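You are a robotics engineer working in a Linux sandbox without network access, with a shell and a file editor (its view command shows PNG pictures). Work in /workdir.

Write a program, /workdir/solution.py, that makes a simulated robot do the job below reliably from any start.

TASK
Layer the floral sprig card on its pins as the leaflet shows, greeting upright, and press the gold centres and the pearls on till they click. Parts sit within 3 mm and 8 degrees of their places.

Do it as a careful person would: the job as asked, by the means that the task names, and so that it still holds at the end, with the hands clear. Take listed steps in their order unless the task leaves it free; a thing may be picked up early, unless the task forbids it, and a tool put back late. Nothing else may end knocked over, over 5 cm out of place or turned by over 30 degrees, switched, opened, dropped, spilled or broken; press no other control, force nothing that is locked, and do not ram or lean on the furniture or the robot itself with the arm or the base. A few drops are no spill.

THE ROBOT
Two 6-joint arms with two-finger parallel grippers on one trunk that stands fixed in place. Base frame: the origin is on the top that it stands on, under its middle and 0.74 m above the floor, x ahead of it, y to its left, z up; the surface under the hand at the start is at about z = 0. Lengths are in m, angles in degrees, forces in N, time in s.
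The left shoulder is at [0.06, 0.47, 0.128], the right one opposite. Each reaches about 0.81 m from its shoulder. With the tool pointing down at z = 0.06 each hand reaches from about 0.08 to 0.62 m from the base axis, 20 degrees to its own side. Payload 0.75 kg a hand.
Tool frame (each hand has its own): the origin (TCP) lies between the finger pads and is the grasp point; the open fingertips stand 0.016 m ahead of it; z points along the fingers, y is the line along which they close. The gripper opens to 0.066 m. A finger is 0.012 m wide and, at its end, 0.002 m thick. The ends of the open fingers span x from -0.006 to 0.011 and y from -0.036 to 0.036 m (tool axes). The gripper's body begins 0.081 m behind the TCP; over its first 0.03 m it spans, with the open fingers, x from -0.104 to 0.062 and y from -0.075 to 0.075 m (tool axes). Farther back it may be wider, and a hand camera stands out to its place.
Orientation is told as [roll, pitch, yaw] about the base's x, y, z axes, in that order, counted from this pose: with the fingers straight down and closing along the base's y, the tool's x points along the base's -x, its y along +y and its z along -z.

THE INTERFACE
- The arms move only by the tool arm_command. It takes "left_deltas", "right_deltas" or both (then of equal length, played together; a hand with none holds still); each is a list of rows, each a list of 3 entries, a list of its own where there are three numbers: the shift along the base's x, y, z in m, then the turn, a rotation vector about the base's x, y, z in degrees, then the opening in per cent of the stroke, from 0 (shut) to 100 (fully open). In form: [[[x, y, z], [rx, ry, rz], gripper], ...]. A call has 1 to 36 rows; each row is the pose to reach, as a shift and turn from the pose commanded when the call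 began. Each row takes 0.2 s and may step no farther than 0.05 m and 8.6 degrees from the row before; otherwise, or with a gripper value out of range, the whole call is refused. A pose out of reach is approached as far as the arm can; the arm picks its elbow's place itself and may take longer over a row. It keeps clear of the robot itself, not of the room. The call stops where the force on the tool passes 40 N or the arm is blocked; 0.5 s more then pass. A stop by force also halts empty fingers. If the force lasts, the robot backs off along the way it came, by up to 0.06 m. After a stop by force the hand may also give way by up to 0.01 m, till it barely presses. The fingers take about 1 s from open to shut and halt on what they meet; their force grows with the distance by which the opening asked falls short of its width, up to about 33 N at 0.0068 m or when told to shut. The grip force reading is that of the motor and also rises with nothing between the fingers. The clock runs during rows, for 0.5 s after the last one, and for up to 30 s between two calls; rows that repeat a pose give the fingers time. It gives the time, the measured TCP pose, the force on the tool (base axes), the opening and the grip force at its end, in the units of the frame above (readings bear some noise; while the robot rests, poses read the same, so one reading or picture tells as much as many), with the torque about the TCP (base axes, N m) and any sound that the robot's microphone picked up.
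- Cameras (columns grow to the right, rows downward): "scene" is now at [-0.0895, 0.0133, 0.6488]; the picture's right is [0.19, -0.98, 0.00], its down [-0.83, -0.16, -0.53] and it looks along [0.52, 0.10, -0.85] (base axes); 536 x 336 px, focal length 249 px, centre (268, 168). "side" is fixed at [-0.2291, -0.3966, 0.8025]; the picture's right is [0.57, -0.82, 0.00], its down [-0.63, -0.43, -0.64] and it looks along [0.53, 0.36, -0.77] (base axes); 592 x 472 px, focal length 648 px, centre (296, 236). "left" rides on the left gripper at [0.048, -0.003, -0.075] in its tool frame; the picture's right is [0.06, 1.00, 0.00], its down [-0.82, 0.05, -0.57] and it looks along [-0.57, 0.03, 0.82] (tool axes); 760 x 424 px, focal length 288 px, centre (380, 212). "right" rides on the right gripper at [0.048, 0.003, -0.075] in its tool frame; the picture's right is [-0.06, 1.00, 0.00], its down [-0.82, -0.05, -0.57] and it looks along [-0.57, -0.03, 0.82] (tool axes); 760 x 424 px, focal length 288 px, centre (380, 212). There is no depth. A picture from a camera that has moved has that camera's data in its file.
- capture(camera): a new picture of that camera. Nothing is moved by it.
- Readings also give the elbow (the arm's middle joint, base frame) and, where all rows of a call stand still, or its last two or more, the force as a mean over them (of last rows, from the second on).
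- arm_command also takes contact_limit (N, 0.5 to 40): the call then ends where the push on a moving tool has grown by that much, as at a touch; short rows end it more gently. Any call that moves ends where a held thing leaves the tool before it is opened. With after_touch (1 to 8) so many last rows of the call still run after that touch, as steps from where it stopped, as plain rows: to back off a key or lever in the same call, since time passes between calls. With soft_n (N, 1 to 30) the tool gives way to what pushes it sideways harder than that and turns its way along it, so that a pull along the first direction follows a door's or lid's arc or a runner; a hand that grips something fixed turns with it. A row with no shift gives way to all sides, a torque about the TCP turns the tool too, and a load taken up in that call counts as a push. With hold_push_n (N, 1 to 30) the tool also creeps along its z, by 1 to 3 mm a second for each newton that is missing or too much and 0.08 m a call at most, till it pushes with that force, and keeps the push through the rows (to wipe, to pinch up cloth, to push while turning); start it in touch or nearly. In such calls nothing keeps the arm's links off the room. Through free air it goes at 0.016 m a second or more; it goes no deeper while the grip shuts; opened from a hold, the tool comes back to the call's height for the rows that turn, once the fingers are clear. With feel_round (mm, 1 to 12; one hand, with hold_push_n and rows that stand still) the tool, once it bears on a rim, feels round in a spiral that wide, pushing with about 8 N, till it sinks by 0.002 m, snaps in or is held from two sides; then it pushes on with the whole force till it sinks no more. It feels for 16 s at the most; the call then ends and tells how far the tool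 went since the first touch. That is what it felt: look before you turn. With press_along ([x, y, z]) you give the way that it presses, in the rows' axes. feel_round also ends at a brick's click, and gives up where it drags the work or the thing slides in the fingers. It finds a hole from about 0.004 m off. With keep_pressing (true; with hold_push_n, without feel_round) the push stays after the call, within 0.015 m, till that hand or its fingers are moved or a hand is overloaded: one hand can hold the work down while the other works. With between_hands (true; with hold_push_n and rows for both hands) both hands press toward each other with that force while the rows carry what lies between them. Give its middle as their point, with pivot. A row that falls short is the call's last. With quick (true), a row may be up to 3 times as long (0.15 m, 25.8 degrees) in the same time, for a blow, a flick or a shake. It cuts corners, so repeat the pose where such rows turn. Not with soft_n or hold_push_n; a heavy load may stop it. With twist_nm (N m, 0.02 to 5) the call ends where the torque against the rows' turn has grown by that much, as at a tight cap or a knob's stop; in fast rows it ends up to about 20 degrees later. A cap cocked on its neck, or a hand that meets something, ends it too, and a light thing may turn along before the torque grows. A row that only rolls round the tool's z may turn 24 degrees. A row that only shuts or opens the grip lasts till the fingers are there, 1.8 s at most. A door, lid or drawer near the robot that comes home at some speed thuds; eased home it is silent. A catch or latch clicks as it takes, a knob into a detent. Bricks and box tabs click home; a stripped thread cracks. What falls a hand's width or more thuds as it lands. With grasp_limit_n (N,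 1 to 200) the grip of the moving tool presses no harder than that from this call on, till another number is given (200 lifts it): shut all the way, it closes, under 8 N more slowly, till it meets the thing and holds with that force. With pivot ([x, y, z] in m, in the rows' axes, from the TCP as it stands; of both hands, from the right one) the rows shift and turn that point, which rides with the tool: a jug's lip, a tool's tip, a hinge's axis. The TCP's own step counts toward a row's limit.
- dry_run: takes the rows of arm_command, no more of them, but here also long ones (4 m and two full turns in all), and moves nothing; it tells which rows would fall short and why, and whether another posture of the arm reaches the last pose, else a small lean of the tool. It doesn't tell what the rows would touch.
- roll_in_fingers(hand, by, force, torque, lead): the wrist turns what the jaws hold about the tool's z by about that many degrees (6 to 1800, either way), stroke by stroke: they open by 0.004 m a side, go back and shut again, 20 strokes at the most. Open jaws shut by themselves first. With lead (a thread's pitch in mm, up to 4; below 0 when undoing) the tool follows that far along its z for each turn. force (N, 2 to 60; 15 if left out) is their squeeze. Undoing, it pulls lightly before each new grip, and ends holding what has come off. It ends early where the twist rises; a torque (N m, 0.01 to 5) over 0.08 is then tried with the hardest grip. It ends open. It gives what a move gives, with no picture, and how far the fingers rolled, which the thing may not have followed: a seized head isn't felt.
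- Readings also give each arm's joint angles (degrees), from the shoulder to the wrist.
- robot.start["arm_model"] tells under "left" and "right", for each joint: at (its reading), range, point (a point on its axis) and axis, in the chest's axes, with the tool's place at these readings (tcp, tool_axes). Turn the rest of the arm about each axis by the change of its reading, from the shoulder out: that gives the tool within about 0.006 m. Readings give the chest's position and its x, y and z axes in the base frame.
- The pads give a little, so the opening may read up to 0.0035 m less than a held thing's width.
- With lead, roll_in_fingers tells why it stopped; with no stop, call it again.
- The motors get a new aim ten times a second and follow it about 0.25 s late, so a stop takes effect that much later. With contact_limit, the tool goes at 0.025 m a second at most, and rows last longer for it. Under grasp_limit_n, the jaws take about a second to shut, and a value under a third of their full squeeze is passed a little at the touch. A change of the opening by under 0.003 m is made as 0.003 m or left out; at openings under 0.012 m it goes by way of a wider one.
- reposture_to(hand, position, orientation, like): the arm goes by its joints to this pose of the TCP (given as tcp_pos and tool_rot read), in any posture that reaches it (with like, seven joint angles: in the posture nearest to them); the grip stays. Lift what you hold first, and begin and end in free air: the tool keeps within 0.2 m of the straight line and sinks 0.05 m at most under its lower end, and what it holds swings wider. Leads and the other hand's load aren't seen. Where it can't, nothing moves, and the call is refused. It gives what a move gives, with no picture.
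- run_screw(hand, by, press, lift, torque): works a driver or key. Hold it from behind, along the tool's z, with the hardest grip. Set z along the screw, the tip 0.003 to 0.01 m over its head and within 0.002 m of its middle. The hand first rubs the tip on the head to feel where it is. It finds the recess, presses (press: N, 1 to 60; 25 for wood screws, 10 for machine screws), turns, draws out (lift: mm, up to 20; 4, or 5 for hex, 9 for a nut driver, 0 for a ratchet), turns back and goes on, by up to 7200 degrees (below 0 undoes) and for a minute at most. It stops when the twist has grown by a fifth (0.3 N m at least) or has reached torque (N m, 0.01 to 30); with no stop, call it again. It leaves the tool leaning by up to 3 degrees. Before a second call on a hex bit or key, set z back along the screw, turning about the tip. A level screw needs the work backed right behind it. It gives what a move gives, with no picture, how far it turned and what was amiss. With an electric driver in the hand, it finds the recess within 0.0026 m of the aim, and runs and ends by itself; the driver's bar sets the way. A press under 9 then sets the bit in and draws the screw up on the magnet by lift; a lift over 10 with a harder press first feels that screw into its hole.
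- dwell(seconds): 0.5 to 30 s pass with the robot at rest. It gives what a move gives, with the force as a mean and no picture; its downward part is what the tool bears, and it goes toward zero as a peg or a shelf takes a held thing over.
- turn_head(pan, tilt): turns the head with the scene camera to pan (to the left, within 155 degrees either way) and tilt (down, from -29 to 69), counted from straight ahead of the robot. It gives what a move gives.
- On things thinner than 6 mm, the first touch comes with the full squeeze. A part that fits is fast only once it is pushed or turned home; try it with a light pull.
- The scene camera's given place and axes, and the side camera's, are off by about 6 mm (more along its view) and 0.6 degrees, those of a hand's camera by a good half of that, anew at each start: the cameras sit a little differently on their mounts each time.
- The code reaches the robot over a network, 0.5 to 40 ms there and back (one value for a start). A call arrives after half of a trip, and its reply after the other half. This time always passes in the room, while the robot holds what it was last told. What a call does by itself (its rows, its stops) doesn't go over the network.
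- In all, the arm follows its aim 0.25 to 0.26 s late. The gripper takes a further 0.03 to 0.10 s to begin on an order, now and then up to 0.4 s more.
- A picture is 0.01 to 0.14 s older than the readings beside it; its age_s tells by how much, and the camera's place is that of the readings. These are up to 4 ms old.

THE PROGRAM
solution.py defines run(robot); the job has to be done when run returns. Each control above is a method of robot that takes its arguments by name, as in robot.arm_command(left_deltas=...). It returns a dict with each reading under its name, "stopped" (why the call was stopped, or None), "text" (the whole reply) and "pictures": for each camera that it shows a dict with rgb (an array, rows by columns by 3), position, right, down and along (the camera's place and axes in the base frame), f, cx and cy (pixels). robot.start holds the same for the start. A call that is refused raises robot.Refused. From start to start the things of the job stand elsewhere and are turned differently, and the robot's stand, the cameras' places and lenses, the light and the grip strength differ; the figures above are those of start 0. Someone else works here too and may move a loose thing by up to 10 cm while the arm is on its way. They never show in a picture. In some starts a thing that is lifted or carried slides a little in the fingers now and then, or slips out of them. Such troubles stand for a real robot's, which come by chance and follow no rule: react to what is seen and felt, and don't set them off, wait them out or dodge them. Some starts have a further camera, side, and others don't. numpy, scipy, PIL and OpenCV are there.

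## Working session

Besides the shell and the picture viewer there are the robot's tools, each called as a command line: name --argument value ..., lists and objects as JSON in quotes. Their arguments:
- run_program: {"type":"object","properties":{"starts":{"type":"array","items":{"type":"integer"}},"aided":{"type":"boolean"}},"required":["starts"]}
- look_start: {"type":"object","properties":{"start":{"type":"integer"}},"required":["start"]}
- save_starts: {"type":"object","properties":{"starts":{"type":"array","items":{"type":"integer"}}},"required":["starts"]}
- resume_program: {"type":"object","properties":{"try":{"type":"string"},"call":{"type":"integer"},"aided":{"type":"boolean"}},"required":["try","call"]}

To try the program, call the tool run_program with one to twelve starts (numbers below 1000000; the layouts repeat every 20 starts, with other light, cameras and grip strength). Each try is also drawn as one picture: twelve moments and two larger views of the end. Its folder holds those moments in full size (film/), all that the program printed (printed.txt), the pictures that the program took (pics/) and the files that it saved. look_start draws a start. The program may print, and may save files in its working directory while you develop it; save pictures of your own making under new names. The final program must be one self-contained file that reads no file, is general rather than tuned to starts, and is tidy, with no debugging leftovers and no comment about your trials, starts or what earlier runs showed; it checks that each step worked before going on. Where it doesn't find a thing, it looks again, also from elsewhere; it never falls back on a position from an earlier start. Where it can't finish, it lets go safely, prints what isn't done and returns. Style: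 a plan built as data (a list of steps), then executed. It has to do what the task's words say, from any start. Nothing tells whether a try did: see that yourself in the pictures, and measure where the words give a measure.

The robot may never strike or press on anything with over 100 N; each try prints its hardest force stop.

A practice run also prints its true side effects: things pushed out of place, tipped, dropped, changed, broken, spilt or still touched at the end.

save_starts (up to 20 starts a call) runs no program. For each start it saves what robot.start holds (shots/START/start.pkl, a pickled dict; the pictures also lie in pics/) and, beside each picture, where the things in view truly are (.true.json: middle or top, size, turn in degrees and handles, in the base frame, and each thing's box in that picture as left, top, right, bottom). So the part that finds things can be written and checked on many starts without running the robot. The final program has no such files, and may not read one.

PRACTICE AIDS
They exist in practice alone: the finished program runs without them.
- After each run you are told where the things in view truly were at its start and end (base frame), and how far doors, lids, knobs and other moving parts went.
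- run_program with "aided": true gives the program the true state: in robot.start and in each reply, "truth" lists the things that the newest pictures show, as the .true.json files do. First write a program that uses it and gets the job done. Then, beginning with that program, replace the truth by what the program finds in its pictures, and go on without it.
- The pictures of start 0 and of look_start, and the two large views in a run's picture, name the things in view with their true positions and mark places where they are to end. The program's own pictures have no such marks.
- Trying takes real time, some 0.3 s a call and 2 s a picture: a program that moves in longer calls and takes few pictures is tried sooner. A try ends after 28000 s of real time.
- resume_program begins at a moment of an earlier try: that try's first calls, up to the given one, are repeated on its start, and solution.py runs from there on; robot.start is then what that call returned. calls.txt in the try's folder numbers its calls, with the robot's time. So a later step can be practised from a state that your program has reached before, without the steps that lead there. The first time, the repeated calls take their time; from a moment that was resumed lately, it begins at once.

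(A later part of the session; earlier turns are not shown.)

```bash
cd /workdir; cat src/a_head.py src/b_shapes.py
```

```text
"""Layers the floral sprig card on its pins and presses the centres and pearls on.

Lengths are in mm and angles in radians. Poses are 4 x 4 matrices in the card's
frame: x to the card's right, y to its top, z up from the table. A hand's pose is
that of the point between its fingertips, with the tool's axes.
"""
from collections import defaultdict
from contextlib import suppress
from copy import copy
from dataclasses import dataclass, replace
from itertools import product

import cv2
import numpy as np
from scipy.spatial import cKDTree
from scipy.spatial.transform import Rotation

DEG = np.pi / 180


class Trouble(Exception):
    """A step did not work out."""


class Astray(Trouble):
    """The hands are not where they were thought to be."""


# ---------------------------------------------------------------- geometry

def pose(p=(0, 0, 0), rot=np.eye(3)):
    out = np.eye(4)
    out[:3, :3], out[:3, 3] = rot, p
    return out


def turn(x=0.0, y=0.0, z=0.0):
    return Rotation.from_rotvec([x, y, z]).as_matrix()


def inverse(t):
    return pose(-t[:3, :3].T @ t[:3, 3], t[:3, :3].T)


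def apply(t, points):
    return np.asarray(points, float) @ t[:3, :3].T + t[:3, 3]


def nudged(t, twist):
    """The pose shifted by twist[:3] and turned about its origin by twist[3:]."""
    return pose(t[:3, 3] + twist[:3], turn(*twist[3:]) @ t[:3, :3])


def difference(a, b):
    """The twist that takes pose b to pose a."""
    return np.r_[a[:3, 3] - b[:3, 3], Rotation.from_matrix(a[:3, :3] @ b[:3, :3].T).as_rotvec()]


def raised(t, height):
    return pose(t[:3, 3] + [0, 0, height], t[:3, :3])


def heading(t):
    return np.arctan2(t[1, 0] - t[0, 1], t[0, 0] + t[1, 1])


def wrapped(angle, period=2 * np.pi):
    return (angle + period / 2) % period - period / 2


def unit(v):
    return v / (np.linalg.norm(v, axis=-1, keepdims=True) + 1e-12)


def ramp(x, start, end):
    return np.clip((x - start) / (end - start), 0, 1)


def spread(xy, z, lean, yaw):
    """Covariance of a pose from its standard deviations in mm and degrees."""
    return np.diag(np.square([xy, xy, z, lean * DEG, lean * DEG, yaw * DEG]))


def turned_doubt(doubt, rot):
    both = np.kron(np.eye(2), rot)
    return both @ doubt @ both.T


def circle(radius, angles):
    return radius * np.c_[np.cos(angles), np.sin(angles)]


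def at_height(points, z):
    return np.c_[points, np.broadcast_to(z, len(points))]


def along_edges(corners, spacing, closed=True):
    """Points along a polygon's edges, and the edges' directions there."""
    ends = np.roll(corners, -1, axis=0)
    points, ways = [], []
    for a, b in list(zip(corners, ends))[:None if closed else -1]:
        count = max(1, round(np.linalg.norm(b - a) / spacing))
        points.append(a + (np.arange(count)[:, None] + 0.5) / count * (b - a))
        ways.append(np.tile(unit(b - a), (count, 1)))
    return np.vstack(points), np.vstack(ways)


# ---------------------------------------------------------------- the kit's shapes

MAT_TOP = 9.0
CARD_TOP = 14.0
PANEL_TOP = 16.3
HOLE = 2.47     # radius
PINS = {'pink': (-43, 5, 35.5), 'orange': (2, 21, 35.5), 'yellow': (46, 8, 35.5),
        'left': (-41, -42, 27.5), 'right': (41, -42, 27.5)}


class Flat:
    """A cut-out, given by its upper rim (anticlockwise), the height of its edge, and its holes."""
    halo = 0    # pixels by which its whole outline may seem swollen or shrunk

    def __init__(self, rim, edge, symmetry, holes=((0, 0),), thickness=3.7, spacing=1.5, printed=0):
        self.printed = printed      # radius within which print hides its own colour
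        self.edge, self.period, self.top = edge, 2 * np.pi / symmetry, rim[:, 2].max()
        self.holes, self.thickness = at_height(np.reshape(holes, (-1, 2)), 0), thickness
        self.points, self.ways = along_edges(rim, spacing)
        self.radius = np.linalg.norm(self.points[:, :2], axis=1).max()
        self.bore = np.zeros((2, 0, 3))

    def rests(self, leaning):
        """The ways in which it may lie on a level top, or lean on something, as poses."""
        if not leaning:
            return [pose(rot=turn(z=yaw)) for yaw in np.arange(0, self.period, 2 / self.radius)]
        ways = product(circle(1, np.arange(8) * np.pi / 4), (25 * DEG, 50 * DEG), np.arange(0, self.period, 4 / self.radius))
        return [pose((0, 0, 0.5 * self.radius * np.sin(lean)), turn(*lean * axis) @ turn(z=yaw)) for axis, lean, yaw in ways]

    def gripped(self, axis, scale):
        """The shape squeezed along an axis, with its holes open to view."""
        shape, squeeze = copy(self), np.eye(3) + (scale - 1) * np.outer(axis, axis)
        shape.points, shape.ways = self.points @ squeeze, unit(self.ways @ squeeze)
        ring = at_height(circle(HOLE, -np.arange(24) * np.pi / 12), 0)
        shape.bore = np.array([(self.holes[:, None] + ring @ squeeze).reshape(-1, 3),
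                               np.tile(unit(np.cross(ring, [0, 0, 1]) @ squeeze), (len(self.holes), 1))])
        return shape

    def span(self, middle, yaw):
        """The middle and the width of what the fingers close on, set about that middle with that yaw."""
        across = (self.points - middle) @ turn(z=yaw)
        low, high = np.percentile(across[abs(across[:, 0]) < 6.5, 1], (0, 100))
        return middle + turn(z=yaw)[:, 1] * (low + high) / 2, high - low

    def cover(self, eye):
        facing = np.sum((eye - self.points) * np.cross(self.ways, [0, 0, 1]), axis=1) > 0
        return self.points - facing[:, None] * [0, 0, self.edge]

    def outline(self, eye):
        """Points of the outline as seen from the eye, and its direction there."""
        points, ways = self.bore
        slant = np.sum((eye - points) * np.cross(ways, [0, 0, 1]), axis=1) / eye[2]
        sight = self.thickness * np.linalg.norm((eye - points)[:, :2], axis=1) / eye[2]
        clear = 2 * HOLE * abs(slant) * self.thickness > sight ** 2
        points = points + (slant < 0)[:, None] * [0, 0, self.thickness]
        return np.vstack([self.cover(eye), points[clear]]), np.vstack([self.ways, ways[clear]])


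class Round:
    """A convex turned body, given by (radius, height) pairs."""
    period, printed, halo, holes = 0.1, 0, 1.2, np.zeros((1, 3))

    def __init__(self, profile):
        angles = np.arange(48) * np.pi / 24
        self.points = np.vstack([at_height(circle(r, angles), z) for r, z in profile])
        self.radius, _, self.top = self.points.max(axis=0)

    def rests(self, leaning):
        toppled = pose((-self.top / 2, 0, self.radius), turn(y=np.pi / (4 if leaning else 2)))
        return [np.eye(4), *(pose(rot=turn(z=yaw * 20 * DEG)) @ toppled for yaw in range(18))]

    def gripped(self, axis, scale):
        return self

    def span(self, middle, yaw):
        return middle, 2 * self.radius

    def cover(self, eye):
        sight = unit(-eye)
        across = unit(np.cross(sight, [0.01, 1, 0]))
        rays = self.points - eye
        flat = rays @ np.c_[across, np.cross(across, sight)] / (rays @ sight)[:, None]
        return self.points[cv2.convexHull(np.float32(flat * 1e3), returnPoints=False)[:, 0]]

    def outline(self, eye):
        return along_edges(self.cover(eye), 0.8)


def rectangle(half_x, half_y, z, edge, spacing=3.5):
    corners = np.array([[-1, -1], [1, -1], [1, 1], [-1, 1]]) * [half_x, half_y]
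    return Flat(at_height(corners, z), edge, 2, [p[:2] for p in PINS.values()], edge, spacing)


def stem_shape(half_width=2.68, ring=7.14):
    """The stem, about its middle hole."""
    spine = np.array([(-72.8, -23.9), (-59.8, -8), *(PINS[c][:2] for c in ('pink', 'orange', 'yellow')), (71.8, 15.8)])
    spine -= PINS['orange'][:2]
    rim = []
    for line in (spine, spine[::-1]):
        ways = np.unwrap(np.arctan2(*np.diff(line, axis=0).T[::-1]))
        for joint, before, after in zip(line[1:-1], ways, ways[1:]):
            if abs(joint[0]) < 50:
                neck = np.arcsin(half_width / ring)
                rim.append(joint + circle(ring, np.linspace(before - np.pi + neck, after - neck, 13)))
            else:
                rim.append(joint + circle(half_width, [(before + after - np.pi) / 2]))
        rim.append(line[-1] + circle(half_width, ways[-1] + np.linspace(-np.pi / 2, np.pi / 2, 5)))
    return Flat(at_height(np.vstack(rim), 3.1), 3.0, 1, spine[2:5], 3.1)


def leaf_shape():
    quarter = np.array([(32.9, 0), (30.4, 2.95), (27.3, 5.53), (24.3, 7.45), (21.3, 8.84), (18.2, 9.55), (15.2, 9.45),
                        (12.1, 8.58), (9.1, 7.22), (7.1, 5.4), (4.96, 5), (3.5, 6.1), (1.8, 6.8), (0, 7.05)])
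    half = np.vstack([quarter, quarter[-2:0:-1] * [-1, 1]])
    return Flat(at_height(np.vstack([half, -half]), 2.5), 2.5, 2, thickness=2.5)


def blossom_shape(radius, height, cup):
    angles = np.array([-33, -29, -24, -18, -12, -6, 0, 6, 12, 18, 24, 29, 33]) * DEG
    radii = radius * np.interp(abs(angles) / DEG, [0, 6, 12, 18, 24, 29, 33], [1, .985, .97, .923, .873, .795, .713])
    petal = at_height(circle(radii[:, None], angles), height - cup * (radius - radii * np.cos(angles)))
    return Flat(np.vstack([petal @ turn(z=k * 72 * DEG).T for k in range(5)]), 0, 5)


def banner_shape(length=55.85, width=9.03, notch=4.7):
    half = np.array([(length, -width), (length - notch, 0), (length, width)])
    return Flat(at_height(np.vstack([half, -half]), 5.0), 5.0, 2, [(-41, 0), (41, 0)], 5.0, printed=29)


def cap_shape(radius, height, dome):
    arc = np.linspace(0, np.pi / 2, 8)
    return Round([(radius, 0), *np.c_[radius * np.cos(arc), height - dome * (1 - np.sin(arc))]])


class Ink:
    """The edges of a print, each with the ink on its left."""
    top = halo = 0

    def __init__(self, points, ways):
        self.points, self.ways = points, ways

    def outline(self, eye):
        return self.points, self.ways

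    def cover(self, eye):
        return self.points


class Fingers:
    """The edges of both fingers that the hand's own camera sees."""
    SIDE = np.array([(10.1, 15.9, -28), (4.85, 2.14, 0), (4.85, 0, 0), (-4.85, 0, 0), (-16.1, 3.2, -30)])
    top = halo = 0

    def __init__(self, opening):
        self.sides = [(self.SIDE + [0, opening / 2, 0]) * [1, sign, 1] for sign in (1, -1)]

    def outline(self, eye):
        lines = [along_edges(side[k:k + 2][::sign], 1.0, closed=False)
                 for side, sign in zip(self.sides, (1, -1)) for k in (0, 2, 3)]
        return np.vstack([p[1:-1] for p, _ in lines]), np.vstack([w[1:-1] for _, w in lines])

    def cover(self, eye):
        return self.sides[0]


@dataclass(eq=False)
class Thing:
    name: str
    colour: str
    shape: object
    rest: float                 # height of its underside where it is laid out
    pose: np.ndarray = None     # None while its place is unknown
    doubt: np.ndarray = None    # covariance of the pose
    trail: tuple = ((0, 135),)  # where it has been, the latest place first
    slack: tuple = (0, 0)       # how far its height (mm) and its lean (degrees) may be off
    placed: bool = False
    fast: bool = False          # whether it has clicked home

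    @property
    def summit(self):
        return self.pose[2, 3] + self.shape.top

    @property
    def toppled(self):
        return self.pose[2, 2] < 0.5

    def note_place(self, place):
        self.trail = (place[:2], *(old for old in self.trail if np.hypot(*(place[:2] - old)) > 25))[:2]

    def lose(self, place):
        """Notes that it is no longer known where it lies, but that it may be near that place."""
        self.pose, self.placed = None, False
        self.note_place(place)

    def footprint(self):
        """Points all over the area under it."""
        return apply(self.pose, np.vstack([self.shape.points[::3] * [share, share, 0] for share in (0.25, 0.5, 0.75, 1)]))


def kit():
    leaves, centre, pearl = leaf_shape(), cap_shape(6.25, 14, 4.9), cap_shape(5.9, 11.7, 4.8)
    things = [
        Thing('card', 'pink', rectangle(85.35, 60.4, 0.3, 0), CARD_TOP),
        Thing('mat', 'grey', rectangle(339.4, 139.5, MAT_TOP, MAT_TOP, 6), 0),
        Thing('panel', 'white', rectangle(82.29, 57.26, 2, 2), 23),
        Thing('banner', 'navy', banner_shape(), 23),
        Thing('large pink', 'pink', blossom_shape(23.3, 9.8, 0.25), 21),
        Thing('large orange', 'orange', blossom_shape(20.2, 9.8, 0.33), 21),
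        Thing('large yellow', 'yellow', blossom_shape(17.74, 9.7, 0.40), 21),
        Thing('small pink', 'pink', blossom_shape(16.77, 8.9, 0.37), 21),
        Thing('small orange', 'orange', blossom_shape(14.55, 8.8, 0.54), 21),
        Thing('small yellow', 'yellow', blossom_shape(12.75, 8.8, 0.68), 21),
        *(Thing(f'leaves {k}', 'green', leaves, 21) for k in (1, 2, 3)),
        Thing('stem', 'green', stem_shape(), 21),
        *(Thing(f'centre {k}', 'gold', centre, MAT_TOP) for k in (1, 2, 3)),
        *(Thing(f'pearl {k}', 'pearl', pearl, MAT_TOP) for k in (1, 2)),
    ]
    return {thing.name: thing for thing in things}
```

```bash
cd /workdir; cat src/c_vision.py
```

```text
# ---------------------------------------------------------------- pictures

# Lowest and highest hue in degrees, and least and full strength, of the log colours.
HUES = {'pink': (-8, 40, 0.12, 0.7), 'orange': (-60, -35, 0.12, 0.95), 'yellow': (-95, -66, 0.12, 1.15),
        'gold': (-95, -52, 0.42, 1.15), 'green': (-155, -108, 0.12, 0.6)}


def log_colour(rgb):
    """Log red over green, log blue over green and log brightness."""
    logs = np.log(np.float32(rgb) + 6)
    return np.stack([logs[..., 0] - logs[..., 1], logs[..., 2] - logs[..., 1], logs.mean(-1)], -1)


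def grey_of(rgb):
    """The colour that the grey things have in this picture."""
    colours = log_colour(cv2.GaussianBlur(rgb, (0, 0), 1))[::2, ::2].reshape(-1, 3)
    colours = colours[colours[:, 2] > 4.4]
    grey = np.array([0, 0.06, 0])
    for radius in (0.15, 0.07, 0.04, 0.04):
        grey = np.median(colours[np.hypot(*(colours - grey).T[:2]) < radius], axis=0)
    return np.float32(grey)


def hue_match(colour, seen, slack=0):
    low, high = HUES[colour][:2]
    hue = np.arctan2(seen[..., 1], seen[..., 0]) / DEG
    return ramp(hue + slack, low - 5, low + 5) * ramp(hue - slack, high + 5, high - 5)


def rim_match(colour, inside, outside):
    """How much two colours look like the two sides of the rim of a thing of that colour (0 to 1)."""
    strength, lighter = np.hypot(inside[..., 0], inside[..., 1]), inside[..., 2] - outside[..., 2]
    beside = np.hypot(outside[..., 0], outside[..., 1])
    if colour == 'ink':
        return ramp((inside - outside) @ [1, -1, 0], 0.05, 0.12) * ramp(beside, 0.25, 0.15)
    if colour == 'dark':
        return ramp(lighter, -0.25, -0.55)
    if colour == 'navy':
        return ramp(lighter, -0.12, -0.3) * ramp(inside[..., 1] - inside[..., 0], 0, 0.08)
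    if colour == 'white':
        return ramp(strength, 0.28, 0.18) * np.maximum(ramp(lighter, 0.06, 0.18), ramp(beside, 0.1, 0.3))
    if colour == 'pearl':
        jump = np.hypot((inside - outside) @ [1, -1, 0] / 0.08, lighter / 0.4)
        return ramp(strength, 0.4, 0.28) * ramp(inside @ [1, -1, 0], -0.02, 0.04) * ramp(jump, 0.45, 1)
    if colour == 'grey':
        return ramp(strength, 0.2, 0.1) * ramp(outside[..., 0] - outside[..., 1], 0.12, 0.25)
    contrast = 0.55 * ramp(np.linalg.norm(inside - outside, axis=-1), 0.05, 0.16)
    if colour == 'gold':        # it mirrors what lies beside it, but for the blue
        on_yellow = ramp(outside[..., 1], -0.6, -0.8)
        ends = np.maximum((1 - on_yellow) * ramp((outside - inside)[..., 1], 0.08, 0.25), on_yellow * contrast)
        return ramp(inside[..., 1], -0.15, -0.4) * ramp(inside[..., 0], 0, 0.12) * ends
    kept = np.sum(inside[..., :2] * outside[..., :2], axis=-1) / (strength ** 2 + 1e-6)
    return hue_match(colour, inside, 8) * ramp(strength - HUES[colour][2], 0, 0.13) * np.maximum(ramp(kept, 0.8, 0.55), contrast)


def sample(image, px):
    return cv2.remap(image, np.float32(px[..., 0]), np.float32(px[..., 1]), cv2.INTER_LINEAR)


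def fill(mask, px, value=1):
    cv2.fillPoly(mask, [np.int32(np.clip(px, -3e4, 3e4) * 16)], value, shift=4)


class View:
    """One picture, with the pose of its camera as far as it is known."""

    def __init__(self, picture, grey, camera):
        self.rgb = np.float32(picture['rgb'])
        self.colours = log_colour(cv2.GaussianBlur(self.rgb, (0, 0), 0.7)) - grey
        self.camera, self.matches = camera, defaultdict(Match)
        self.focal, self.centre = picture['f'], np.array([picture['cx'], picture['cy']]) - 0.5
        self.free = np.pad(np.ones(np.subtract(self.rgb.shape[:2], 2), np.float32), 1)

    def balance(self, points):
        """Makes the colour that most of these points have the grey one. Returns the change."""
        px = self.project(points)[None]
        seen = sample(self.colours, px)[sample(self.free, px) > 0.5]
        change = np.median(seen, axis=0) if len(seen) > 40 else np.zeros(3, np.float32)
        self.colours -= change
        return change

    def project(self, points):
        local = apply(inverse(self.camera), points)
        return self.centre + self.focal * local[:, :2] / np.maximum(local[:, 2:], 5)

    def plan(self, where, xs, ys):
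        """The colours on a grid in the level plane of that pose, and where they are in plain view."""
        grid = np.stack(np.meshgrid(xs, ys), -1)
        px = self.project(apply(where, at_height(grid.reshape(-1, 2), 0))).reshape(grid.shape)
        return sample(self.colours, px), sample(self.free, px)

    def on_level(self, px, z):
        """Where the rays through these pixels meet the height z."""
        rays = at_height((np.atleast_2d(px) - self.centre) / self.focal, 1) @ self.camera[:3, :3].T
        return self.camera[:3, 3] + rays * (z - self.camera[2, 3]) / np.minimum(rays[:, 2:], -0.02)

    def eye(self, where):
        return apply(inverse(where), self.camera[:3, 3])

    def cover(self, shape, where):
        return self.project(apply(where, shape.cover(self.eye(where))))

    def share(self, thing):
        """How much of the thing's outline is in plain view."""
        return sample(self.free, self.cover(thing.shape, thing.pose)[None]).mean()

    def without(self, things):
        """This view with the things blanked out."""
        view = copy(self)
        view.free = self.free.copy()
        for thing in things:
            fill(view.free, self.cover(thing.shape, thing.pose), 0)
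        return view

    def distance(self, thing):
        return np.linalg.norm((thing.pose - self.camera)[:3, 3])

    def hide_fingers(self, hand, opening):
        rows, columns = self.free.shape
        for side in Fingers(max(opening - 0.6, 0)).sides:
            knee, *tip, back = self.project(apply(hand, side))
            outward = np.sign(knee[0] - tip[0][0])
            knee = knee + 0.6 * (knee - tip[0])
            border = knee + [outward * columns, -40]
            far = back + 8 * (back - tip[-1])
            fill(self.free, np.array([border, knee, *tip, far, [border[0], 9 * rows]]), 0)

    def find_edges(self, px, normals, colour, reach, free):
        """For each pixel, how far along its normal the colour ends, and whether it does."""
        steps = np.arange(-reach - 3, reach + 4)
        lines = px[:, None] + steps[None, :, None] * normals[:, None]
        seen, clear = sample(self.colours, lines), sample(free, lines)

        def shifted(values, k):
            return values[:, 3 + k:len(steps) - 3 + k]

        score = np.minimum(np.minimum(shifted(clear, -3), shifted(clear, 3)), shifted(clear, 0))
        for k in (2, 3):
            score = np.minimum(score, rim_match(colour, shifted(seen, -k), shifted(seen, k)))
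        slope = np.linalg.norm(shifted(seen, 1) - shifted(seen, -1), axis=-1)
        score = score * (0.3 + 0.7 * slope / (np.max(slope * (score > 0.3), axis=1, keepdims=True) + 1e-6))
        best = np.argmax(score * (1 - 0.5 * abs(steps[3:-3]) / (reach + 1)), axis=1)
        found = score[np.arange(len(best)), best] > 0.25
        offsets = steps[3:-3][best].astype(float)
        for _ in range(2):
            profile = sample(self.rgb, px[:, None] + (offsets[:, None] + np.linspace(-3, 3, 13))[..., None] * normals[:, None])
            outside = profile[:, -2:].mean(1)
            jump = profile[:, :2].mean(1) - outside
            key = jump - 0.6 * jump.mean(1, keepdims=True) * (colour in (*HUES, 'ink', 'pearl'))
            share = np.einsum('nkc,nc->nk', profile - outside[:, None], key) / (np.sum(jump * key, 1)[:, None] + 1e-6)
            offsets += np.clip(0.5 * np.clip(share[:, 1:-1], -0.3, 1.3).sum(1) - 2.75, -1.5, 1.5)
        return offsets, found & (np.linalg.norm(jump, axis=1) > 15)

    def outline(self, shape, where):
        """Points of a shape's outline, with their pixels and the outward normals there."""
        points, ways = shape.outline(self.eye(where))
        px = self.project(apply(where, points))
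        return points, px, unit(self.project(apply(where, points + 0.1 * ways)) - px) @ [[0, 1], [-1, 0]]

    def rim_shares(self, thing, where, shifts):
        """For each shift of that pose, how much of the thing's outline would lie on rims of its colour."""
        points, _, normals = self.outline(thing.shape, where)
        some = np.linspace(0, len(points), 35, endpoint=False).astype(int)
        px = self.project((shifts[:, None] + apply(where, points[some])).reshape(-1, 3)).reshape(len(shifts), -1, 2)
        sides = (sample(self.colours, px + side * normals[some]) for side in (-2.5, 2.5))
        return np.mean(rim_match(thing.colour, *sides) * sample(self.free, px), axis=1)

    def trace(self, thing, reach, free):
        """Points of the thing's outline that show, each with the pixel and normal of the edge found there."""
        points, px, normals = self.outline(thing.shape, thing.pose)
        depth = apply(inverse(self.camera) @ thing.pose, points)[:, 2]
        shown = (sample(free, px[None])[0] > 0.5) & (depth > 20)
        points, px, normals = points[shown], px[shown], normals[shown]
        if not shown.any():
            return points, px, px, 0
        offsets, found = self.find_edges(px, normals, thing.colour, reach, free)
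        return points[found], (px + offsets[:, None] * normals)[found], normals[found], shown.sum()

    def misfit(self, where, points, px, normals):
        """Pixels from the outline to its edges, and their change with a shift of each point."""
        world = apply(where, points)
        local = apply(inverse(self.camera), world)
        slopes = np.c_[normals, -np.sum(normals * local[:, :2], 1) / local[:, 2]] * self.focal / local[:, 2:]
        return np.sum((px - self.project(world)) * normals, 1), slopes @ self.camera[:3, :3].T, world


@dataclass
class Match:
    """How well a thing's outline lies on the edges of a picture."""
    shown: int = 0
    hits: int = 0

    def good(self, share=0.5, least=12):
        return self.hits >= max(least, share * self.shown)


def reaches_for(pixels):
    """How far to look for edges in each round of a fit."""
    return [reach for reach in (40, 28, 20, 14, 10, 7, 5, 3, 3) if reach <= max(pixels, 5)]


def align(view, things, camera_doubt, pivot, reaches):
    """Fits the camera and the things to the picture, each as far as its doubt allows.

    The camera's doubt is that of a twist about the pivot. Returns the twist
    that was made, the doubt that is left of it, and each thing's match.
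    """
    mount = inverse(pose(pivot)) @ view.camera
    priors = [pose(pivot)] + [thing.pose for thing in things]
    weights = [np.linalg.inv(d + 1e-12 * np.eye(6)) for d in [camera_doubt] + [thing.doubt for thing in things]]
    twists = np.zeros((len(priors), 6))
    matches = {thing: Match() for thing in things}
    for reach in reaches:
        free, traces = view.free.copy(), {}
        for thing in sorted(things, key=lambda t: -t.summit):
            traces[thing] = view.trace(thing, reach, free)
            fill(free, view.cover(thing.shape, thing.pose), 0)
        scale = max(0.45, (reach - 1.5) / 3.5)
        for _ in range(3):
            normal, pull = np.zeros((twists.size, twists.size)), np.zeros(twists.size)
            for k, weight in enumerate(weights):
                normal[6 * k:6 * k + 6, 6 * k:6 * k + 6] = weight
                pull[6 * k:6 * k + 6] = -weight @ twists[k]
            for k, thing in enumerate(things, 1):
                errors, slopes, world = view.misfit(thing.pose, *traces[thing][:3])
                halo = thing.shape.halo
                uneven = errors - np.clip(np.median(errors) if len(errors) else 0, -halo, halo)
                matches[thing] = Match(traces[thing][3], int(np.sum(abs(uneven) < 1.0)))
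                rows = np.c_[-slopes, -np.cross(world - pivot - twists[0, :3], slopes),
                             slopes, np.cross(world - thing.pose[:3, 3], slopes)]
                trust = 0.4 / (scale ** 2 + uneven ** 2)
                weighted = trust[:, None] * (rows - trust @ rows * halo ** 2 / (1 + halo ** 2 * trust.sum()))
                index = np.r_[:6, 6 * k:6 * k + 6]
                normal[np.ix_(index, index)] += rows.T @ weighted
                pull[index] += errors @ weighted
            doubts = np.linalg.inv(normal)
            twists += (doubts @ pull).reshape(-1, 6)
            view.camera = nudged(priors[0], twists[0]) @ mount
            for k, thing in enumerate(things, 1):
                thing.pose = nudged(priors[k], twists[k])
    for k, thing in enumerate(things, 1):
        thing.doubt = doubts[6 * k:6 * k + 6, 6 * k:6 * k + 6]
    return twists[0], doubts[:6, :6], matches


def fit(view, thing, pixels):
    """Fits one thing to a picture whose camera is known, from so many pixels away. Returns its match."""
    return align(view, [thing], spread(0, 0, 0, 0), np.zeros(3), reaches_for(pixels))[2][thing]


def fit_all(views, thing, pixels):
    """Fits one thing to several pictures. Returns the least share of its outline that one of them shows."""
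    doubt = thing.doubt
    for reach in reaches_for(pixels):
        thing.doubt = doubt
        matches = [align(view, [thing], spread(0, 0, 0, 0), np.zeros(3), [reach])[2][thing] for view in views]
    wholes = [len(view.outline(thing.shape, thing.pose)[0]) for view in views]
    return min(match.hits / max(match.shown, 0.8 * whole) for match, whole in zip(matches, wholes))


def likely_poses(views, thing, middle, others, leaning):
    """The poses near the middle, up to 21 mm above it, in which the thing best suits the pictures."""
    if thing.shape.radius > 40:
        spots = [spot(view, thing, middle, 60, middle[2] + rise + 8 * leaning, others)[1] for view in views for rise in (0, 12)]
        return [where for where in spots if where is not None]
    across = np.arange(-36, 37, 2 if leaning else 1.5)
    shifts, found = np.array(list(product(across, across, np.arange(0, 22, 3.5)))), []
    for twin in (other for other in others if other.shape is thing.shape):
        shifts = shifts[np.linalg.norm((middle + shifts - twin.pose[:3, 3])[:, :2], axis=1) > 9]
    for rest in thing.shape.rests(leaning):
        where = pose(middle) @ rest
        shares = sum(view.rim_shares(thing, where, shifts) for view in views)
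        found.append((shares.max(), pose(shifts[shares.argmax()]) @ where))
    return [where for _, where in sorted(found, key=lambda pair: -pair[0])[:8]]


def evidence(colour, seen, free):
    """How much each point of a top view has that colour."""
    strength = np.hypot(seen[..., 0], seen[..., 1])
    if colour in HUES:
        return hue_match(colour, seen) * ramp(strength + 0.08, *HUES[colour][2:])
    plain = (strength < 0.08) & (free > 0)
    level = np.median(seen[plain, 2]) if plain.any() else 0
    plain = np.float32(plain & (abs(seen[..., 2] - level) < 0.2))
    level += cv2.GaussianBlur(plain * (seen[..., 2] - level), (0, 0), 15) / (cv2.GaussianBlur(plain, (0, 0), 15) + 0.01)
    if colour == 'pearl':
        return ramp(seen @ [1, -1, 0], 0.03, 0.1) * ramp(strength, 0.3, 0.2) * ramp(seen[..., 2] - level, -0.5, -0.2)
    if colour == 'white':
        return ramp(seen[..., 2] - level, 0.02, 0.25) * ramp(strength, 0.28, 0.15)
    return ramp(seen[..., 2] - level, -0.15, -0.5) * ramp(seen[..., 1] - seen[..., 0], -0.05, 0.08)


def spot(view, thing, middle, radius, height, others=(), yaw=0, play=np.pi):
    """Seeks the thing lying level within the radius of that middle. Returns a score (0 to 1) and its pose."""
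    size = thing.shape.radius
    cell = max(0.5, size / 40, np.max(radius) / 220)
    level, pad = height + 0.7 * thing.shape.top, int((size + 12) / cell)
    half = np.int32(np.broadcast_to(radius, 2) / cell)
    grid = np.stack(np.meshgrid(*(np.arange(-h - pad, h + pad + 1) for h in half)), -1) * cell + middle[:2]
    px = view.project(at_height(grid.reshape(-1, 2), level)).reshape(grid.shape)
    taken = np.zeros_like(view.free)
    for other in others:
        fill(taken, view.cover(other.shape, other.pose))
    free, vacant = sample(view.free, px), 1 - sample(cv2.dilate(taken, np.ones((3, 3))), px)
    shows = np.float32(evidence(thing.colour, sample(view.colours, px), free * vacant) * free * vacant)
    unprinted = np.hypot(*np.mgrid[-pad:pad + 1, -pad:pad + 1]) * cell >= thing.shape.printed
    band = cv2.getStructuringElement(cv2.MORPH_ELLIPSE, (2 * int(max(4 / cell, 2)) + 1,) * 2)
    play, best = min(play, thing.shape.period / 2), (0, None)
    for turned in np.arange(-play, play, min(3 / size, 0.12)):
        where = pose([*middle[:2], height], turn(z=yaw + turned))
        inside = np.zeros((2 * pad + 1,) * 2, np.float32)
        fill(inside, (view.on_level(view.cover(thing.shape, where), level) - where[:3, 3])[:, :2] / cell + pad)
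        own, around = inside * unprinted, cv2.dilate(inside, band) - inside
        scores = cv2.matchTemplate(shows, own / own.sum() - 0.8 * around / around.sum(), cv2.TM_CCORR)
        _, score, _, place = cv2.minMaxLoc(scores)
        if score > best[0]:
            best = (score, nudged(where, np.r_[(place - half) * cell, 0, 0, 0, 0]))
    return best


def ink_skew(view, thing):
    """Above 0 where the print's tall letters point to the thing's top, below 0 where it is upside down."""
    heights = np.arange(-7, 7.1, 0.25)
    seen, free = view.plan(raised(thing.pose, thing.shape.top), np.arange(-28, 28, 0.4), heights)
    light = seen[:, free.min(axis=0) > 0.5, 2]
    if light.shape[1] < 20:
        return 0
    dark, bright = np.percentile(light, (25, 95))
    ink = ramp(light, (dark + bright) / 2, bright).sum(axis=1) + 1e-6
    heights -= np.average(heights, weights=ink)
    return np.average(heights ** 3, weights=ink) / np.average(heights ** 2, weights=ink) ** 1.5


def printed_ring(view):
    """The ring that is printed on the laid panel, as a thing to take bearings from."""
    view = view.without(Thing('pin', 'gold', cap_shape(3.5, top, 1), 0, pose((x, y, 1))) for x, y, top in PINS.values())
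    level, corner = pose((0, 0, PANEL_TOP)), np.array([-70, -52])
    warmth = cv2.GaussianBlur(view.plan(level, *(np.arange(c, -c, 0.5) for c in corner))[0] @ [1, -1, 0], (0, 0), 1.2)
    rims = cv2.findContours(np.uint8(warmth > np.percentile(warmth, 35) + 0.11), cv2.RETR_LIST, cv2.CHAIN_APPROX_NONE)[0]
    edges = [along_edges(at_height(corner + rim[::-4, 0] / 2, 0), 2.2) for rim in rims if len(rim) > 100]
    if not edges:
        return None
    ring = Thing('ring', 'ink', Ink(*map(np.vstack, zip(*edges))), PANEL_TOP, level, spread(0.15, 0.1, 0.1, 0.15), placed=True)
    _, px, normals, _ = view.trace(ring, 3, view.free)
    points, onward = (view.on_level(p, PANEL_TOP) - level[:3, 3] for p in (px, px + normals @ [[0, -1], [1, 0]]))
    return replace(ring, shape=Ink(points, unit(onward - points))) if len(points) > 40 else None
```

```bash
cd /workdir; cat src/d_arm.py
```

```text
# ---------------------------------------------------------------- the arms

STROKE = 66.1
CRUISE = 62                     # the height at which the fingertips clear everything
JOINTS = [0, 1, 3, 4, 5, 6]
TIP = pose((3.3, 0, 16))        # the fingertips in the tool's frame
UPRIGHT = np.diag([-1, 1, -1])  # the tool's axes when its angles read zero
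LEANS = (-42 * DEG, 30 * DEG)   # how far a hand may lean about the line along which it closes
BODY = np.array([(x, y * side, -97) for x, y in ((-107, 40), (-30, 75), (25, 75), (62, 25)) for side in (1, -1)])


def down(p, yaw):
    """The hand pointing down at p, with its camera toward yaw."""
    return pose(p, turn(z=yaw) @ np.diag([1, -1, -1]))


def clearance(hand, opening, points):
    """The least distance from the points to the fingers and the gap between them."""
    x, y, z = apply(inverse(hand), points).T
    back = np.maximum(-z, 0)
    outside = [np.maximum(x - 4.85 - 0.19 * back, -4.85 - 0.375 * back - x), abs(y) - opening / 2 - 2.14 - 0.49 * back, z]
    return np.linalg.norm(np.maximum(outside, 0), axis=0).min(initial=99)


def camera_pose(picture):
    axes = np.transpose([picture['right'], picture['down'], picture['along']])
    return pose(1e3 * np.array(picture['position']), Rotation.from_matrix(axes).as_matrix())


class Chain:
    """An arm's kinematics, as its motors read them."""

    def __init__(self, start, side, from_base):
        model = start['arm_model'][side]
        chest = from_base @ pose(1e3 * np.array(start['chest position']), np.transpose(start['chest axes']))
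        self.zero, self.range = (np.array(model[key])[JOINTS] * DEG for key in ('at', 'range'))
        self.points = apply(chest, 1e3 * np.array(model['point'])[JOINTS])
        self.axes = unit(np.array(model['axis'])[JOINTS]) @ chest[:3, :3].T
        self.sense = np.sign(self.axes[0, 2])       # the arms are mirror images
        tool = Rotation.from_matrix(np.transpose(model['tool_axes'])).as_matrix()
        self.tip = chest @ pose(1e3 * np.array(model['tcp']), tool) @ TIP

    def at(self, q):
        """The hand's pose and its Jacobian."""
        moved, points, axes = np.eye(4), [], []
        for point, axis, rot in zip(self.points, self.axes, Rotation.from_rotvec(self.axes * (q - self.zero)[:, None]).as_matrix()):
            points.append(apply(moved, point))
            axes.append(moved[:3, :3] @ axis)
            moved = moved @ pose(point - rot @ point, rot)
        hand = moved @ self.tip
        return hand, np.c_[np.cross(axes, hand[:3, 3] - points), axes].T


def solve(kinematics, goal, q):
    """Joint angles near q that give the goal, or None."""
    scale = np.array([1, 1, 1, 200, 200, 200])
    for _ in range(40):
        hand, jacobian = kinematics(q)
        error, jacobian = difference(goal, hand) * scale, jacobian * scale[:, None]
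        if abs(error).max() < 0.005:
            return q
        step = np.linalg.solve(jacobian.T @ jacobian + 0.1 * np.eye(6), jacobian.T @ error)
        q = q + step / max(1, abs(step).max() / 0.3)
    return None


class Errors:
    """How far the hand truly lies from its reading: a Gaussian process over the joint angles."""
    FIXED = np.square(np.r_[[2 * DEG] * 6, [2 * DEG] * 6, [1.5] * 3, [0.5 * DEG] * 3, 10, 10, 2, 0.2 * DEG, 0.2 * DEG, DEG])

    def __init__(self):
        self.angles, self.rows, self.values = np.zeros((0, 6)), np.zeros((0, 6, 24)), np.zeros(0)
        self.gram, self.inverse, self.weights = np.zeros((0, 0)), np.zeros((0, 0)), np.zeros((0, 24))

    @staticmethod
    def basis(hand, jacobian):
        """The effect of joint offsets, of sag, and of offsets of the tool and of the card."""
        weight_arm = jacobian[2] - np.cross(jacobian[3:].T, 120 * hand[:3, 2])[:, 2]
        card = np.eye(6)
        card[:3, 3:] = np.cross(np.eye(3), hand[:3, 3]).T
        return np.c_[jacobian, jacobian * weight_arm / [400, 400, 300, 80, 80, 80], np.kron(np.eye(2), hand[:3, :3]), card]

    def kernel(self, q, angles, ages):
        apart = np.linalg.norm((angles - q) * [1, 1, 1, 1, 1, 0.5], axis=1)
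        local = (0.5 * DEG) ** 2 * np.exp(-0.5 * (apart / 0.7) ** 2) + (0.08 * DEG) ** 2 * np.exp(-apart / 0.4)
        local += (0.03 * DEG) ** 2 * np.exp(-ages / 2)
        return self.FIXED + local[:, None] * (np.arange(24) < 6)

    def links(self, q, age):
        return self.kernel(q, self.angles, np.arange(len(self.angles))[::-1] + age)

    def mean(self, q, basis):
        return basis @ np.sum(self.links(q, 0) * self.weights, axis=0)

    def doubt(self, q, basis):
        shared = (self.rows * self.links(q, 1)[:, None]).reshape(-1, 24) @ basis.T
        return basis * self.kernel(q, q[None], np.zeros(1)) @ basis.T - shared.T @ self.inverse @ shared

    def learn(self, q, basis, error, twist, before, after):
        """Takes in a fit that moved the estimate by twist, to error, and narrowed its doubt from before to after."""
        gains, axes = np.linalg.eigh(np.linalg.inv(after) - np.linalg.inv(before))
        roots = np.sqrt(np.maximum(gains, 1e-4))
        rows = roots[:, None] * axes.T @ basis
        value = roots * (axes.T @ error) + axes.T @ np.linalg.solve(before, twist) / roots
        shared = (self.rows * self.links(q, 1)[:, None]).reshape(-1, 24) @ rows.T
        own = rows * self.kernel(q, q[None], np.zeros(1)) @ rows.T + np.eye(6)
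        self.gram = np.block([[self.gram, shared], [shared.T, own]])
        self.angles, self.values = np.vstack([self.angles, q]), np.r_[self.values, value]
        self.rows = np.concatenate([self.rows, rows[None]])
        self.inverse = np.linalg.inv(self.gram)
        self.weights = np.einsum('nij,ni->nj', self.rows, np.linalg.solve(self.gram, self.values).reshape(-1, 6))


class Arm:
    """Moves a hand to true poses, through the friction in its joints."""
    # How far the command leads a joint that turns backward, and one that turns forward, at 500 mm of reach.
    LEADS = np.array([[-0.14, -1.9, -0.8, -0.2, -0.2, -0.15], [0.18, -0.35, -0.1, 0.35, 0.4, 0.2]]) * DEG
    LEAD_RANGE = np.array([0.25, 0.7, 0.5, 0.6, 0.6, 0.3]) * DEG
    SHAKE = np.array([0.8, -0.8, 0.5, -0.4, 0]) * DEG       # leaves a wrist joint in the middle of its play
    STIFFNESS = np.array([43, 265, 227, 10, 37, 10])        # N m for each radian
    BENT = np.where(np.arange(6) == 2, 25 * DEG, -np.inf)   # keeps the elbow on its side of the stretched arm
    WRIST = np.isin(np.arange(6), (3, 4))
    FINE = ([3, 4, 5], [1, 3, 4, 5], [1, 2, 3, 4, 5], [0, 1, 2, 3, 4, 5])

    def __init__(self, robot, side, from_base):
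        self.robot, self.side, self.from_base = robot, side, from_base
        self.chain, self.errors = Chain(robot.start, side, from_base), Errors()
        self.leads = self.sure_leads = self.LEADS       # as now learnt, and as learnt while not adrift
        self.read(robot.start)
        self.order, self.asked = self.q, STROKE         # commanded angles and opening
        self.adrift = True                              # whether the commanded pose is known only roughly
        self.mount = self.grey = None                   # the camera in the hand's frame; its colour cast
        self.held = self.grip = self.grip_doubt = None  # the thing in the fingers; its pose in the hand's frame
        self.squash = 1.0                               # the share of its width that the fingers leave it
        self.origin = self.first_grip = None            # the hand's pose and the grip when it took the thing
        self.misses = 0                                 # how often it has missed the pins with this grip
        self.clicked = False                            # whether a click was heard in one of its moves

    def read(self, reply):
        rot = Rotation.from_euler('xyz', reply[f'{self.side}_tool_rot'], degrees=True).as_matrix() @ UPRIGHT
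        tip = self.from_base @ pose(1e3 * np.array(reply[f'{self.side}_tcp_pos']), rot) @ TIP
        angles = np.array(reply[f'{self.side}_joint angles'])[JOINTS] * DEG
        solved = solve(self.chain.at, tip, angles)
        self.q = angles if solved is None else solved
        self.opening = 1e3 * reply[f'{self.side}_width']

    def truly(self, q):
        """The hand's true pose at these readings, and its Jacobian."""
        hand, jacobian = self.chain.at(q)
        return nudged(hand, self.errors.mean(q, Errors.basis(hand, jacobian))), jacobian

    @property
    def hand(self):
        return self.truly(self.q)[0]

    def carried(self):
        """The held thing as it now is in the fingers."""
        hand = self.hand
        shape = self.held.shape.gripped(unit(self.grip[1, :3] * [1, 1, 0]), self.squash)
        return replace(self.held, shape=shape, pose=hand @ self.grip, doubt=turned_doubt(self.grip_doubt, hand[:3, :3]))

    def note_grip(self, thing):
        """Takes the held thing to be where this copy of it is."""
        hand = self.hand
        self.grip, self.grip_doubt = inverse(hand) @ thing.pose, turned_doubt(thing.doubt, hand[:3, :3].T)

    def doubt(self):
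        return self.errors.doubt(self.q, Errors.basis(*self.chain.at(self.q)))

    def learn(self, hand, twist, before, after):
        read, jacobian = self.chain.at(self.q)
        self.errors.learn(self.q, Errors.basis(read, jacobian), difference(hand, read), twist, before, after)

    def posture(self, goal):
        """Joint angles for the goal that keep well within the arm's range, or None."""
        out = (goal[:3, 3] - 216 * goal[:3, 2] - self.chain.points[0])[:2]
        waist = np.arctan2(-out[0], out[1])
        roll = wrapped(waist - np.arctan2(goal[0, 0], -goal[1, 0]))
        q = solve(self.truly, goal, np.array([self.chain.sense * waist, 20 * DEG, 80 * DEG, 0, 80 * DEG, self.chain.sense * roll]))
        if q is None:
            return None
        q[5] = wrapped(q[5])
        low, high = self.chain.range.T + np.array([[8, 8, 22, 8, 8, 12], [-8, -6, -15, -8, -6, -12]]) * DEG
        return q if np.all((low < q) & (q < high)) else None

    def strain(self, hand, opening=0, obstacles=np.zeros((0, 3))):
        """How awkward this pose is."""
        body = apply(hand, BODY)
        q = self.posture(raised(hand, 70 - hand[2, 3])) if body[:, 2].min() > 30 else None
        if q is None:
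            return np.inf
        to_leaflet = np.min(215 + 0.45 * body[:, 2] - body[:, 1])
        return (25 * ramp(q[2], 58 * DEG, 22 * DEG) ** 2 + 0.2 * abs(q[5]) + 10 * ramp(to_leaflet, 12, -10)
                + 10 * ramp(clearance(hand, opening, obstacles), 7, 0) ** 2 + 40 * hand[2, 1] ** 2)

    def tool(self, q):
        """The TCP's pose in the base frame, as it is read at these angles."""
        return inverse(self.from_base) @ self.chain.at(q)[0] @ inverse(TIP)

    def load(self, q):
        """By how much the arm's weight scales the leads."""
        reach = np.linalg.norm((apply(self.chain.at(q)[0], (0, 0, -150)) - self.chain.points[0])[:2]) / 500
        return np.array([[1, reach, (1 + reach) / 2, 1, 1, 1], np.ones(6)])

    def eased(self):
        """Commanded angles at which friction surely holds each joint where it is."""
        low, high = self.leads * self.load(self.q)
        return self.q + np.clip(self.order - self.q, 0.7 * low + 0.3 * high, 0.3 * low + 0.7 * high)

    def note_leads(self, ways, shaken=False):
        """Learns from the lead that is left after each joint was sent the given way or was shaken."""
        misses = (self.order - self.q) / self.load(self.q) - self.leads
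        leads = self.leads + 0.4 * np.clip(misses, -0.5 * DEG, 0.5 * DEG) * np.array([ways < 0, ways > 0]) * ~self.WRIST
        leads += 0.4 * np.clip(misses.mean(axis=0), -DEG, DEG) * shaken
        self.leads = self.LEADS + np.clip(leads - self.LEADS, -self.LEAD_RANGE, self.LEAD_RANGE)
        self.leads[0] = np.minimum(self.leads[0], self.leads[1] - 0.15 * DEG)
        if not self.adrift:
            self.sure_leads = self.leads

    def anchor(self):
        """Sets the commanded pose outright, as rows only shift it. The hand must be in free air."""
        if not self.adrift:
            return
        self.leads = self.sure_leads
        order = self.eased()
        tool = self.tool(order)
        with suppress(self.robot.Refused):
            self.read(self.robot.reposture_to(
                hand=self.side, position=(tool[:3, 3] / 1e3).tolist(), like=np.insert(order / DEG, 2, 0).tolist(),
                orientation=Rotation.from_matrix(tool[:3, :3] @ UPRIGHT).as_euler('xyz', degrees=True).tolist()))
            self.order, self.adrift = order, False

    def send(self, orders, openings=None, **options):
        """Plays rows of commanded joint angles, with one opening or with one for each row."""
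        openings = np.broadcast_to(self.asked if openings is None else np.clip(openings, 0, STROKE), len(orders))
        start = self.tool(self.order)
        deltas = [difference(self.tool(q), start) for q in orders]
        rows = [[(d[:3] / 1e3).tolist(), (d[3:] / DEG).tolist(), 100 * float(w) / STROKE] for d, w in zip(deltas, openings)]
        try:
            reply = self.robot.arm_command(**{f'{self.side}_deltas': rows}, **options)
        except self.robot.Refused as refusal:
            raise Trouble(f'the {self.side} arm refused a move: {refusal}') from None
        before = self.q
        self.read(reply)
        self.clicked |= any(sound in str(reply.get('heard')) for sound in ('click', 'snap'))
        self.order, self.asked = orders[-1], openings[-1]
        if reply['stopped']:        # the command is now the pose at the stop, from which the arm has since sagged
            self.order, self.adrift = before if abs(self.q - before).max() < 1.5 * DEG else self.q, True
            raise Trouble(f"the {self.side} arm was stopped: {reply['stopped']}")

    def follow(self, poses, openings=None):
        """Goes through poses that lie close together, one in each row."""
        q, lead, orders = self.q, self.order - self.q, []
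        for goal in poses:
            before, q = q, solve(self.truly, goal, np.maximum(q, self.BENT))
            if q is None or np.any((q < self.chain.range[:, 0]) | (q > self.chain.range[:, 1])):
                raise Trouble(f'the {self.side} arm cannot reach {goal[:3, 3].round()}')
            low, high = self.leads * self.load(q)
            lead = np.clip(lead + 10 * (q - before), low, high)
            orders.append(q + lead)
        openings = np.broadcast_to(self.asked if openings is None else openings, len(orders))
        orders, openings = orders + orders[-1:], np.r_[openings, openings[-1]]
        for k in range(0, len(orders), 36):
            self.send(orders[k:k + 36], openings[k:k + 36])
        self.note_leads(1.0 * (lead >= high) - (lead <= low))

    def travel(self, *goals, opening=None, speed=36):
        """Goes through the goals along straight lines, to within a few millimetres."""
        poses = [self.hand]
        for goal in goals:
            start = poses[-1]
            first, last = self.posture(start), self.posture(goal)
            yaw = wrapped(np.arctan2(goal[1, 0], goal[0, 0]) - np.arctan2(start[1, 0], start[0, 0]))
            swing = 0
            if first is not None and last is not None and max(abs(first[3]), abs(last[3])) < 1:
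                by_joints = self.chain.sense * (last - first) @ [1, 0, 0, 0, 0, -1]
                yaw, swing = by_joints + wrapped(yaw - by_joints), abs(last - first).max()
            way = difference(goal, pose(start[:3, 3], turn(z=yaw) @ start[:3, :3]))
            turning = max(abs(yaw) + np.linalg.norm(way[3:]), swing)
            count = int(1.25 * max(np.linalg.norm(way[:3]) / speed, turning / (6.5 * DEG))) + 2
            pace = np.minimum(np.minimum(np.arange(count) + 1.5, np.arange(count)[::-1] + 0.5), max(1, count / 6))
            for share in np.cumsum(pace) / pace.sum():
                rot = turn(z=(share - 1) * yaw) @ turn(*share * way[3:]) @ turn(z=yaw) @ start[:3, :3]
                poses.append(pose(start[:3, 3] + share * way[:3], rot))
        self.follow(poses[1:], opening)

    def carry(self, goal, opening=None):
        """Goes to the goal over the top of everything."""
        if self.hand[2, 3] > 44:
            self.anchor()
        ways = [raised(end, CRUISE - end[2, 3]) for end in (self.hand, goal) if end[2, 3] < CRUISE - 8]
        self.travel(*ways, goal, opening=opening)

    def settle(self, goal, tolerance, point=(0, 0, 0), tries=8, stride=np.inf, shake=True):
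        """Brings a point of the hand to where the goal puts it, moving as few joints as will do.

        The tolerance holds for the place across and in height (mm), and for lean and yaw (degrees).
        No step changes the height by more than the stride. Returns whether the tolerance was met.
        """
        scale = np.repeat(tolerance, [2, 1, 2, 1]) * [1, 1, 1, DEG, DEG, DEG]
        for attempt in range(tries + 1):
            hand, jacobian = self.truly(self.q)
            jacobian[:3] += np.cross(jacobian[3:].T, hand[:3, :3] @ point).T
            error, jacobian = difference(goal @ pose(point), hand @ pose(point)) / scale, jacobian / scale[:, None]
            met = max(np.hypot(*error[:2]), np.hypot(*error[3:5]), abs(error[2]), abs(error[5])) < 1
            if met or attempt == tries:
                return met
            error[2] = np.clip(error[2], -stride / scale[2], stride / scale[2])
            for joints in self.FINE:
                step, firm = np.zeros(6), np.array([3, 3, 1, 1, 1, 1])
                step[joints] = np.linalg.lstsq(jacobian[:, joints] * firm[:, None], error * firm, rcond=None)[0]
                left = error - jacobian @ step
                if max(np.hypot(*left[3:5]), abs(left).max()) < 0.85:
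                    break
            step *= np.linalg.norm(jacobian * step, axis=0) > 0.4
            self.shift(step / max(1, abs(step).max() / (3 * DEG)), shake)

    def shift(self, step, shake=False):
        """Turns joints by small angles; those with none are eased so that friction holds them."""
        low, high = self.leads * self.load(self.q)
        shaken = self.WRIST & (step != 0) & shake
        lead = np.where(shaken, (low + high) / 2, np.where(step > 0, high, low))
        first, last = (np.where(step != 0, self.q + lead + share * step, self.eased()) for share in (0.5, 1))
        orders = np.array([first] + [last] * (4 if shaken.any() else 1))
        self.send(orders + np.outer(self.SHAKE[:len(orders)], shaken))
        self.note_leads(np.sign(step), shaken)

    def lift(self, height):
        """Rises straight up in small steps, as is needed to come off a pin. Returns whether the hand followed."""
        goal = raised(self.hand, height)
        self.settle(goal, (2, 2.5, 3, 3), stride=3.5, tries=3 + int(height / 3), shake=False)
        return goal[2, 3] - self.hand[2, 3] < max(2.5, height / 2)

    def rise(self, point):
        """The hand's twist that comes of raising a point of it by 1 mm with the shoulder alone."""
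        hand, jacobian = self.truly(self.q)
        gain = (jacobian[:3, 1] + np.cross(jacobian[3:, 1], hand[:3, :3] @ point))[2]
        return jacobian[:, 1] / gain, 1 / gain

    def swung(self, goal, height, point):
        """The pose at that height above the goal from which the shoulder alone brings the hand to it."""
        return nudged(goal, self.rise(point)[0] * height)

    def swing(self, height, point):
        """Changes the height by the shoulder alone, which keeps the hand on a sure arc."""
        self.shift(np.eye(6)[1] * height * self.rise(point)[1])

    def push(self, start, force):
        """Presses straight down with about that force from the angles at the start."""
        torque = -force * self.truly(start)[1][2] / 1e3
        low, high = self.leads * self.load(start)
        order = start + np.interp(torque, (-1, 1), (0, 1)) * (high - low) + low + torque / self.STIFFNESS
        self.send(np.linspace(self.order, order, 5)[[1, 2, 3, 4, 4]])

    def fingers(self, opening):
        self.send([self.eased()] * 3, opening)

    def squeeze(self, force, opening=0):
        """Shuts the fingers to that opening, but with no more than that force."""
        for _ in range(5):
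            before = self.opening
            with suppress(Trouble):     # a part that gives way is reported as having left the fingers
                self.send([self.eased()] * 4, opening, grasp_limit_n=force)
                if before - self.opening < 0.3:
                    break
```

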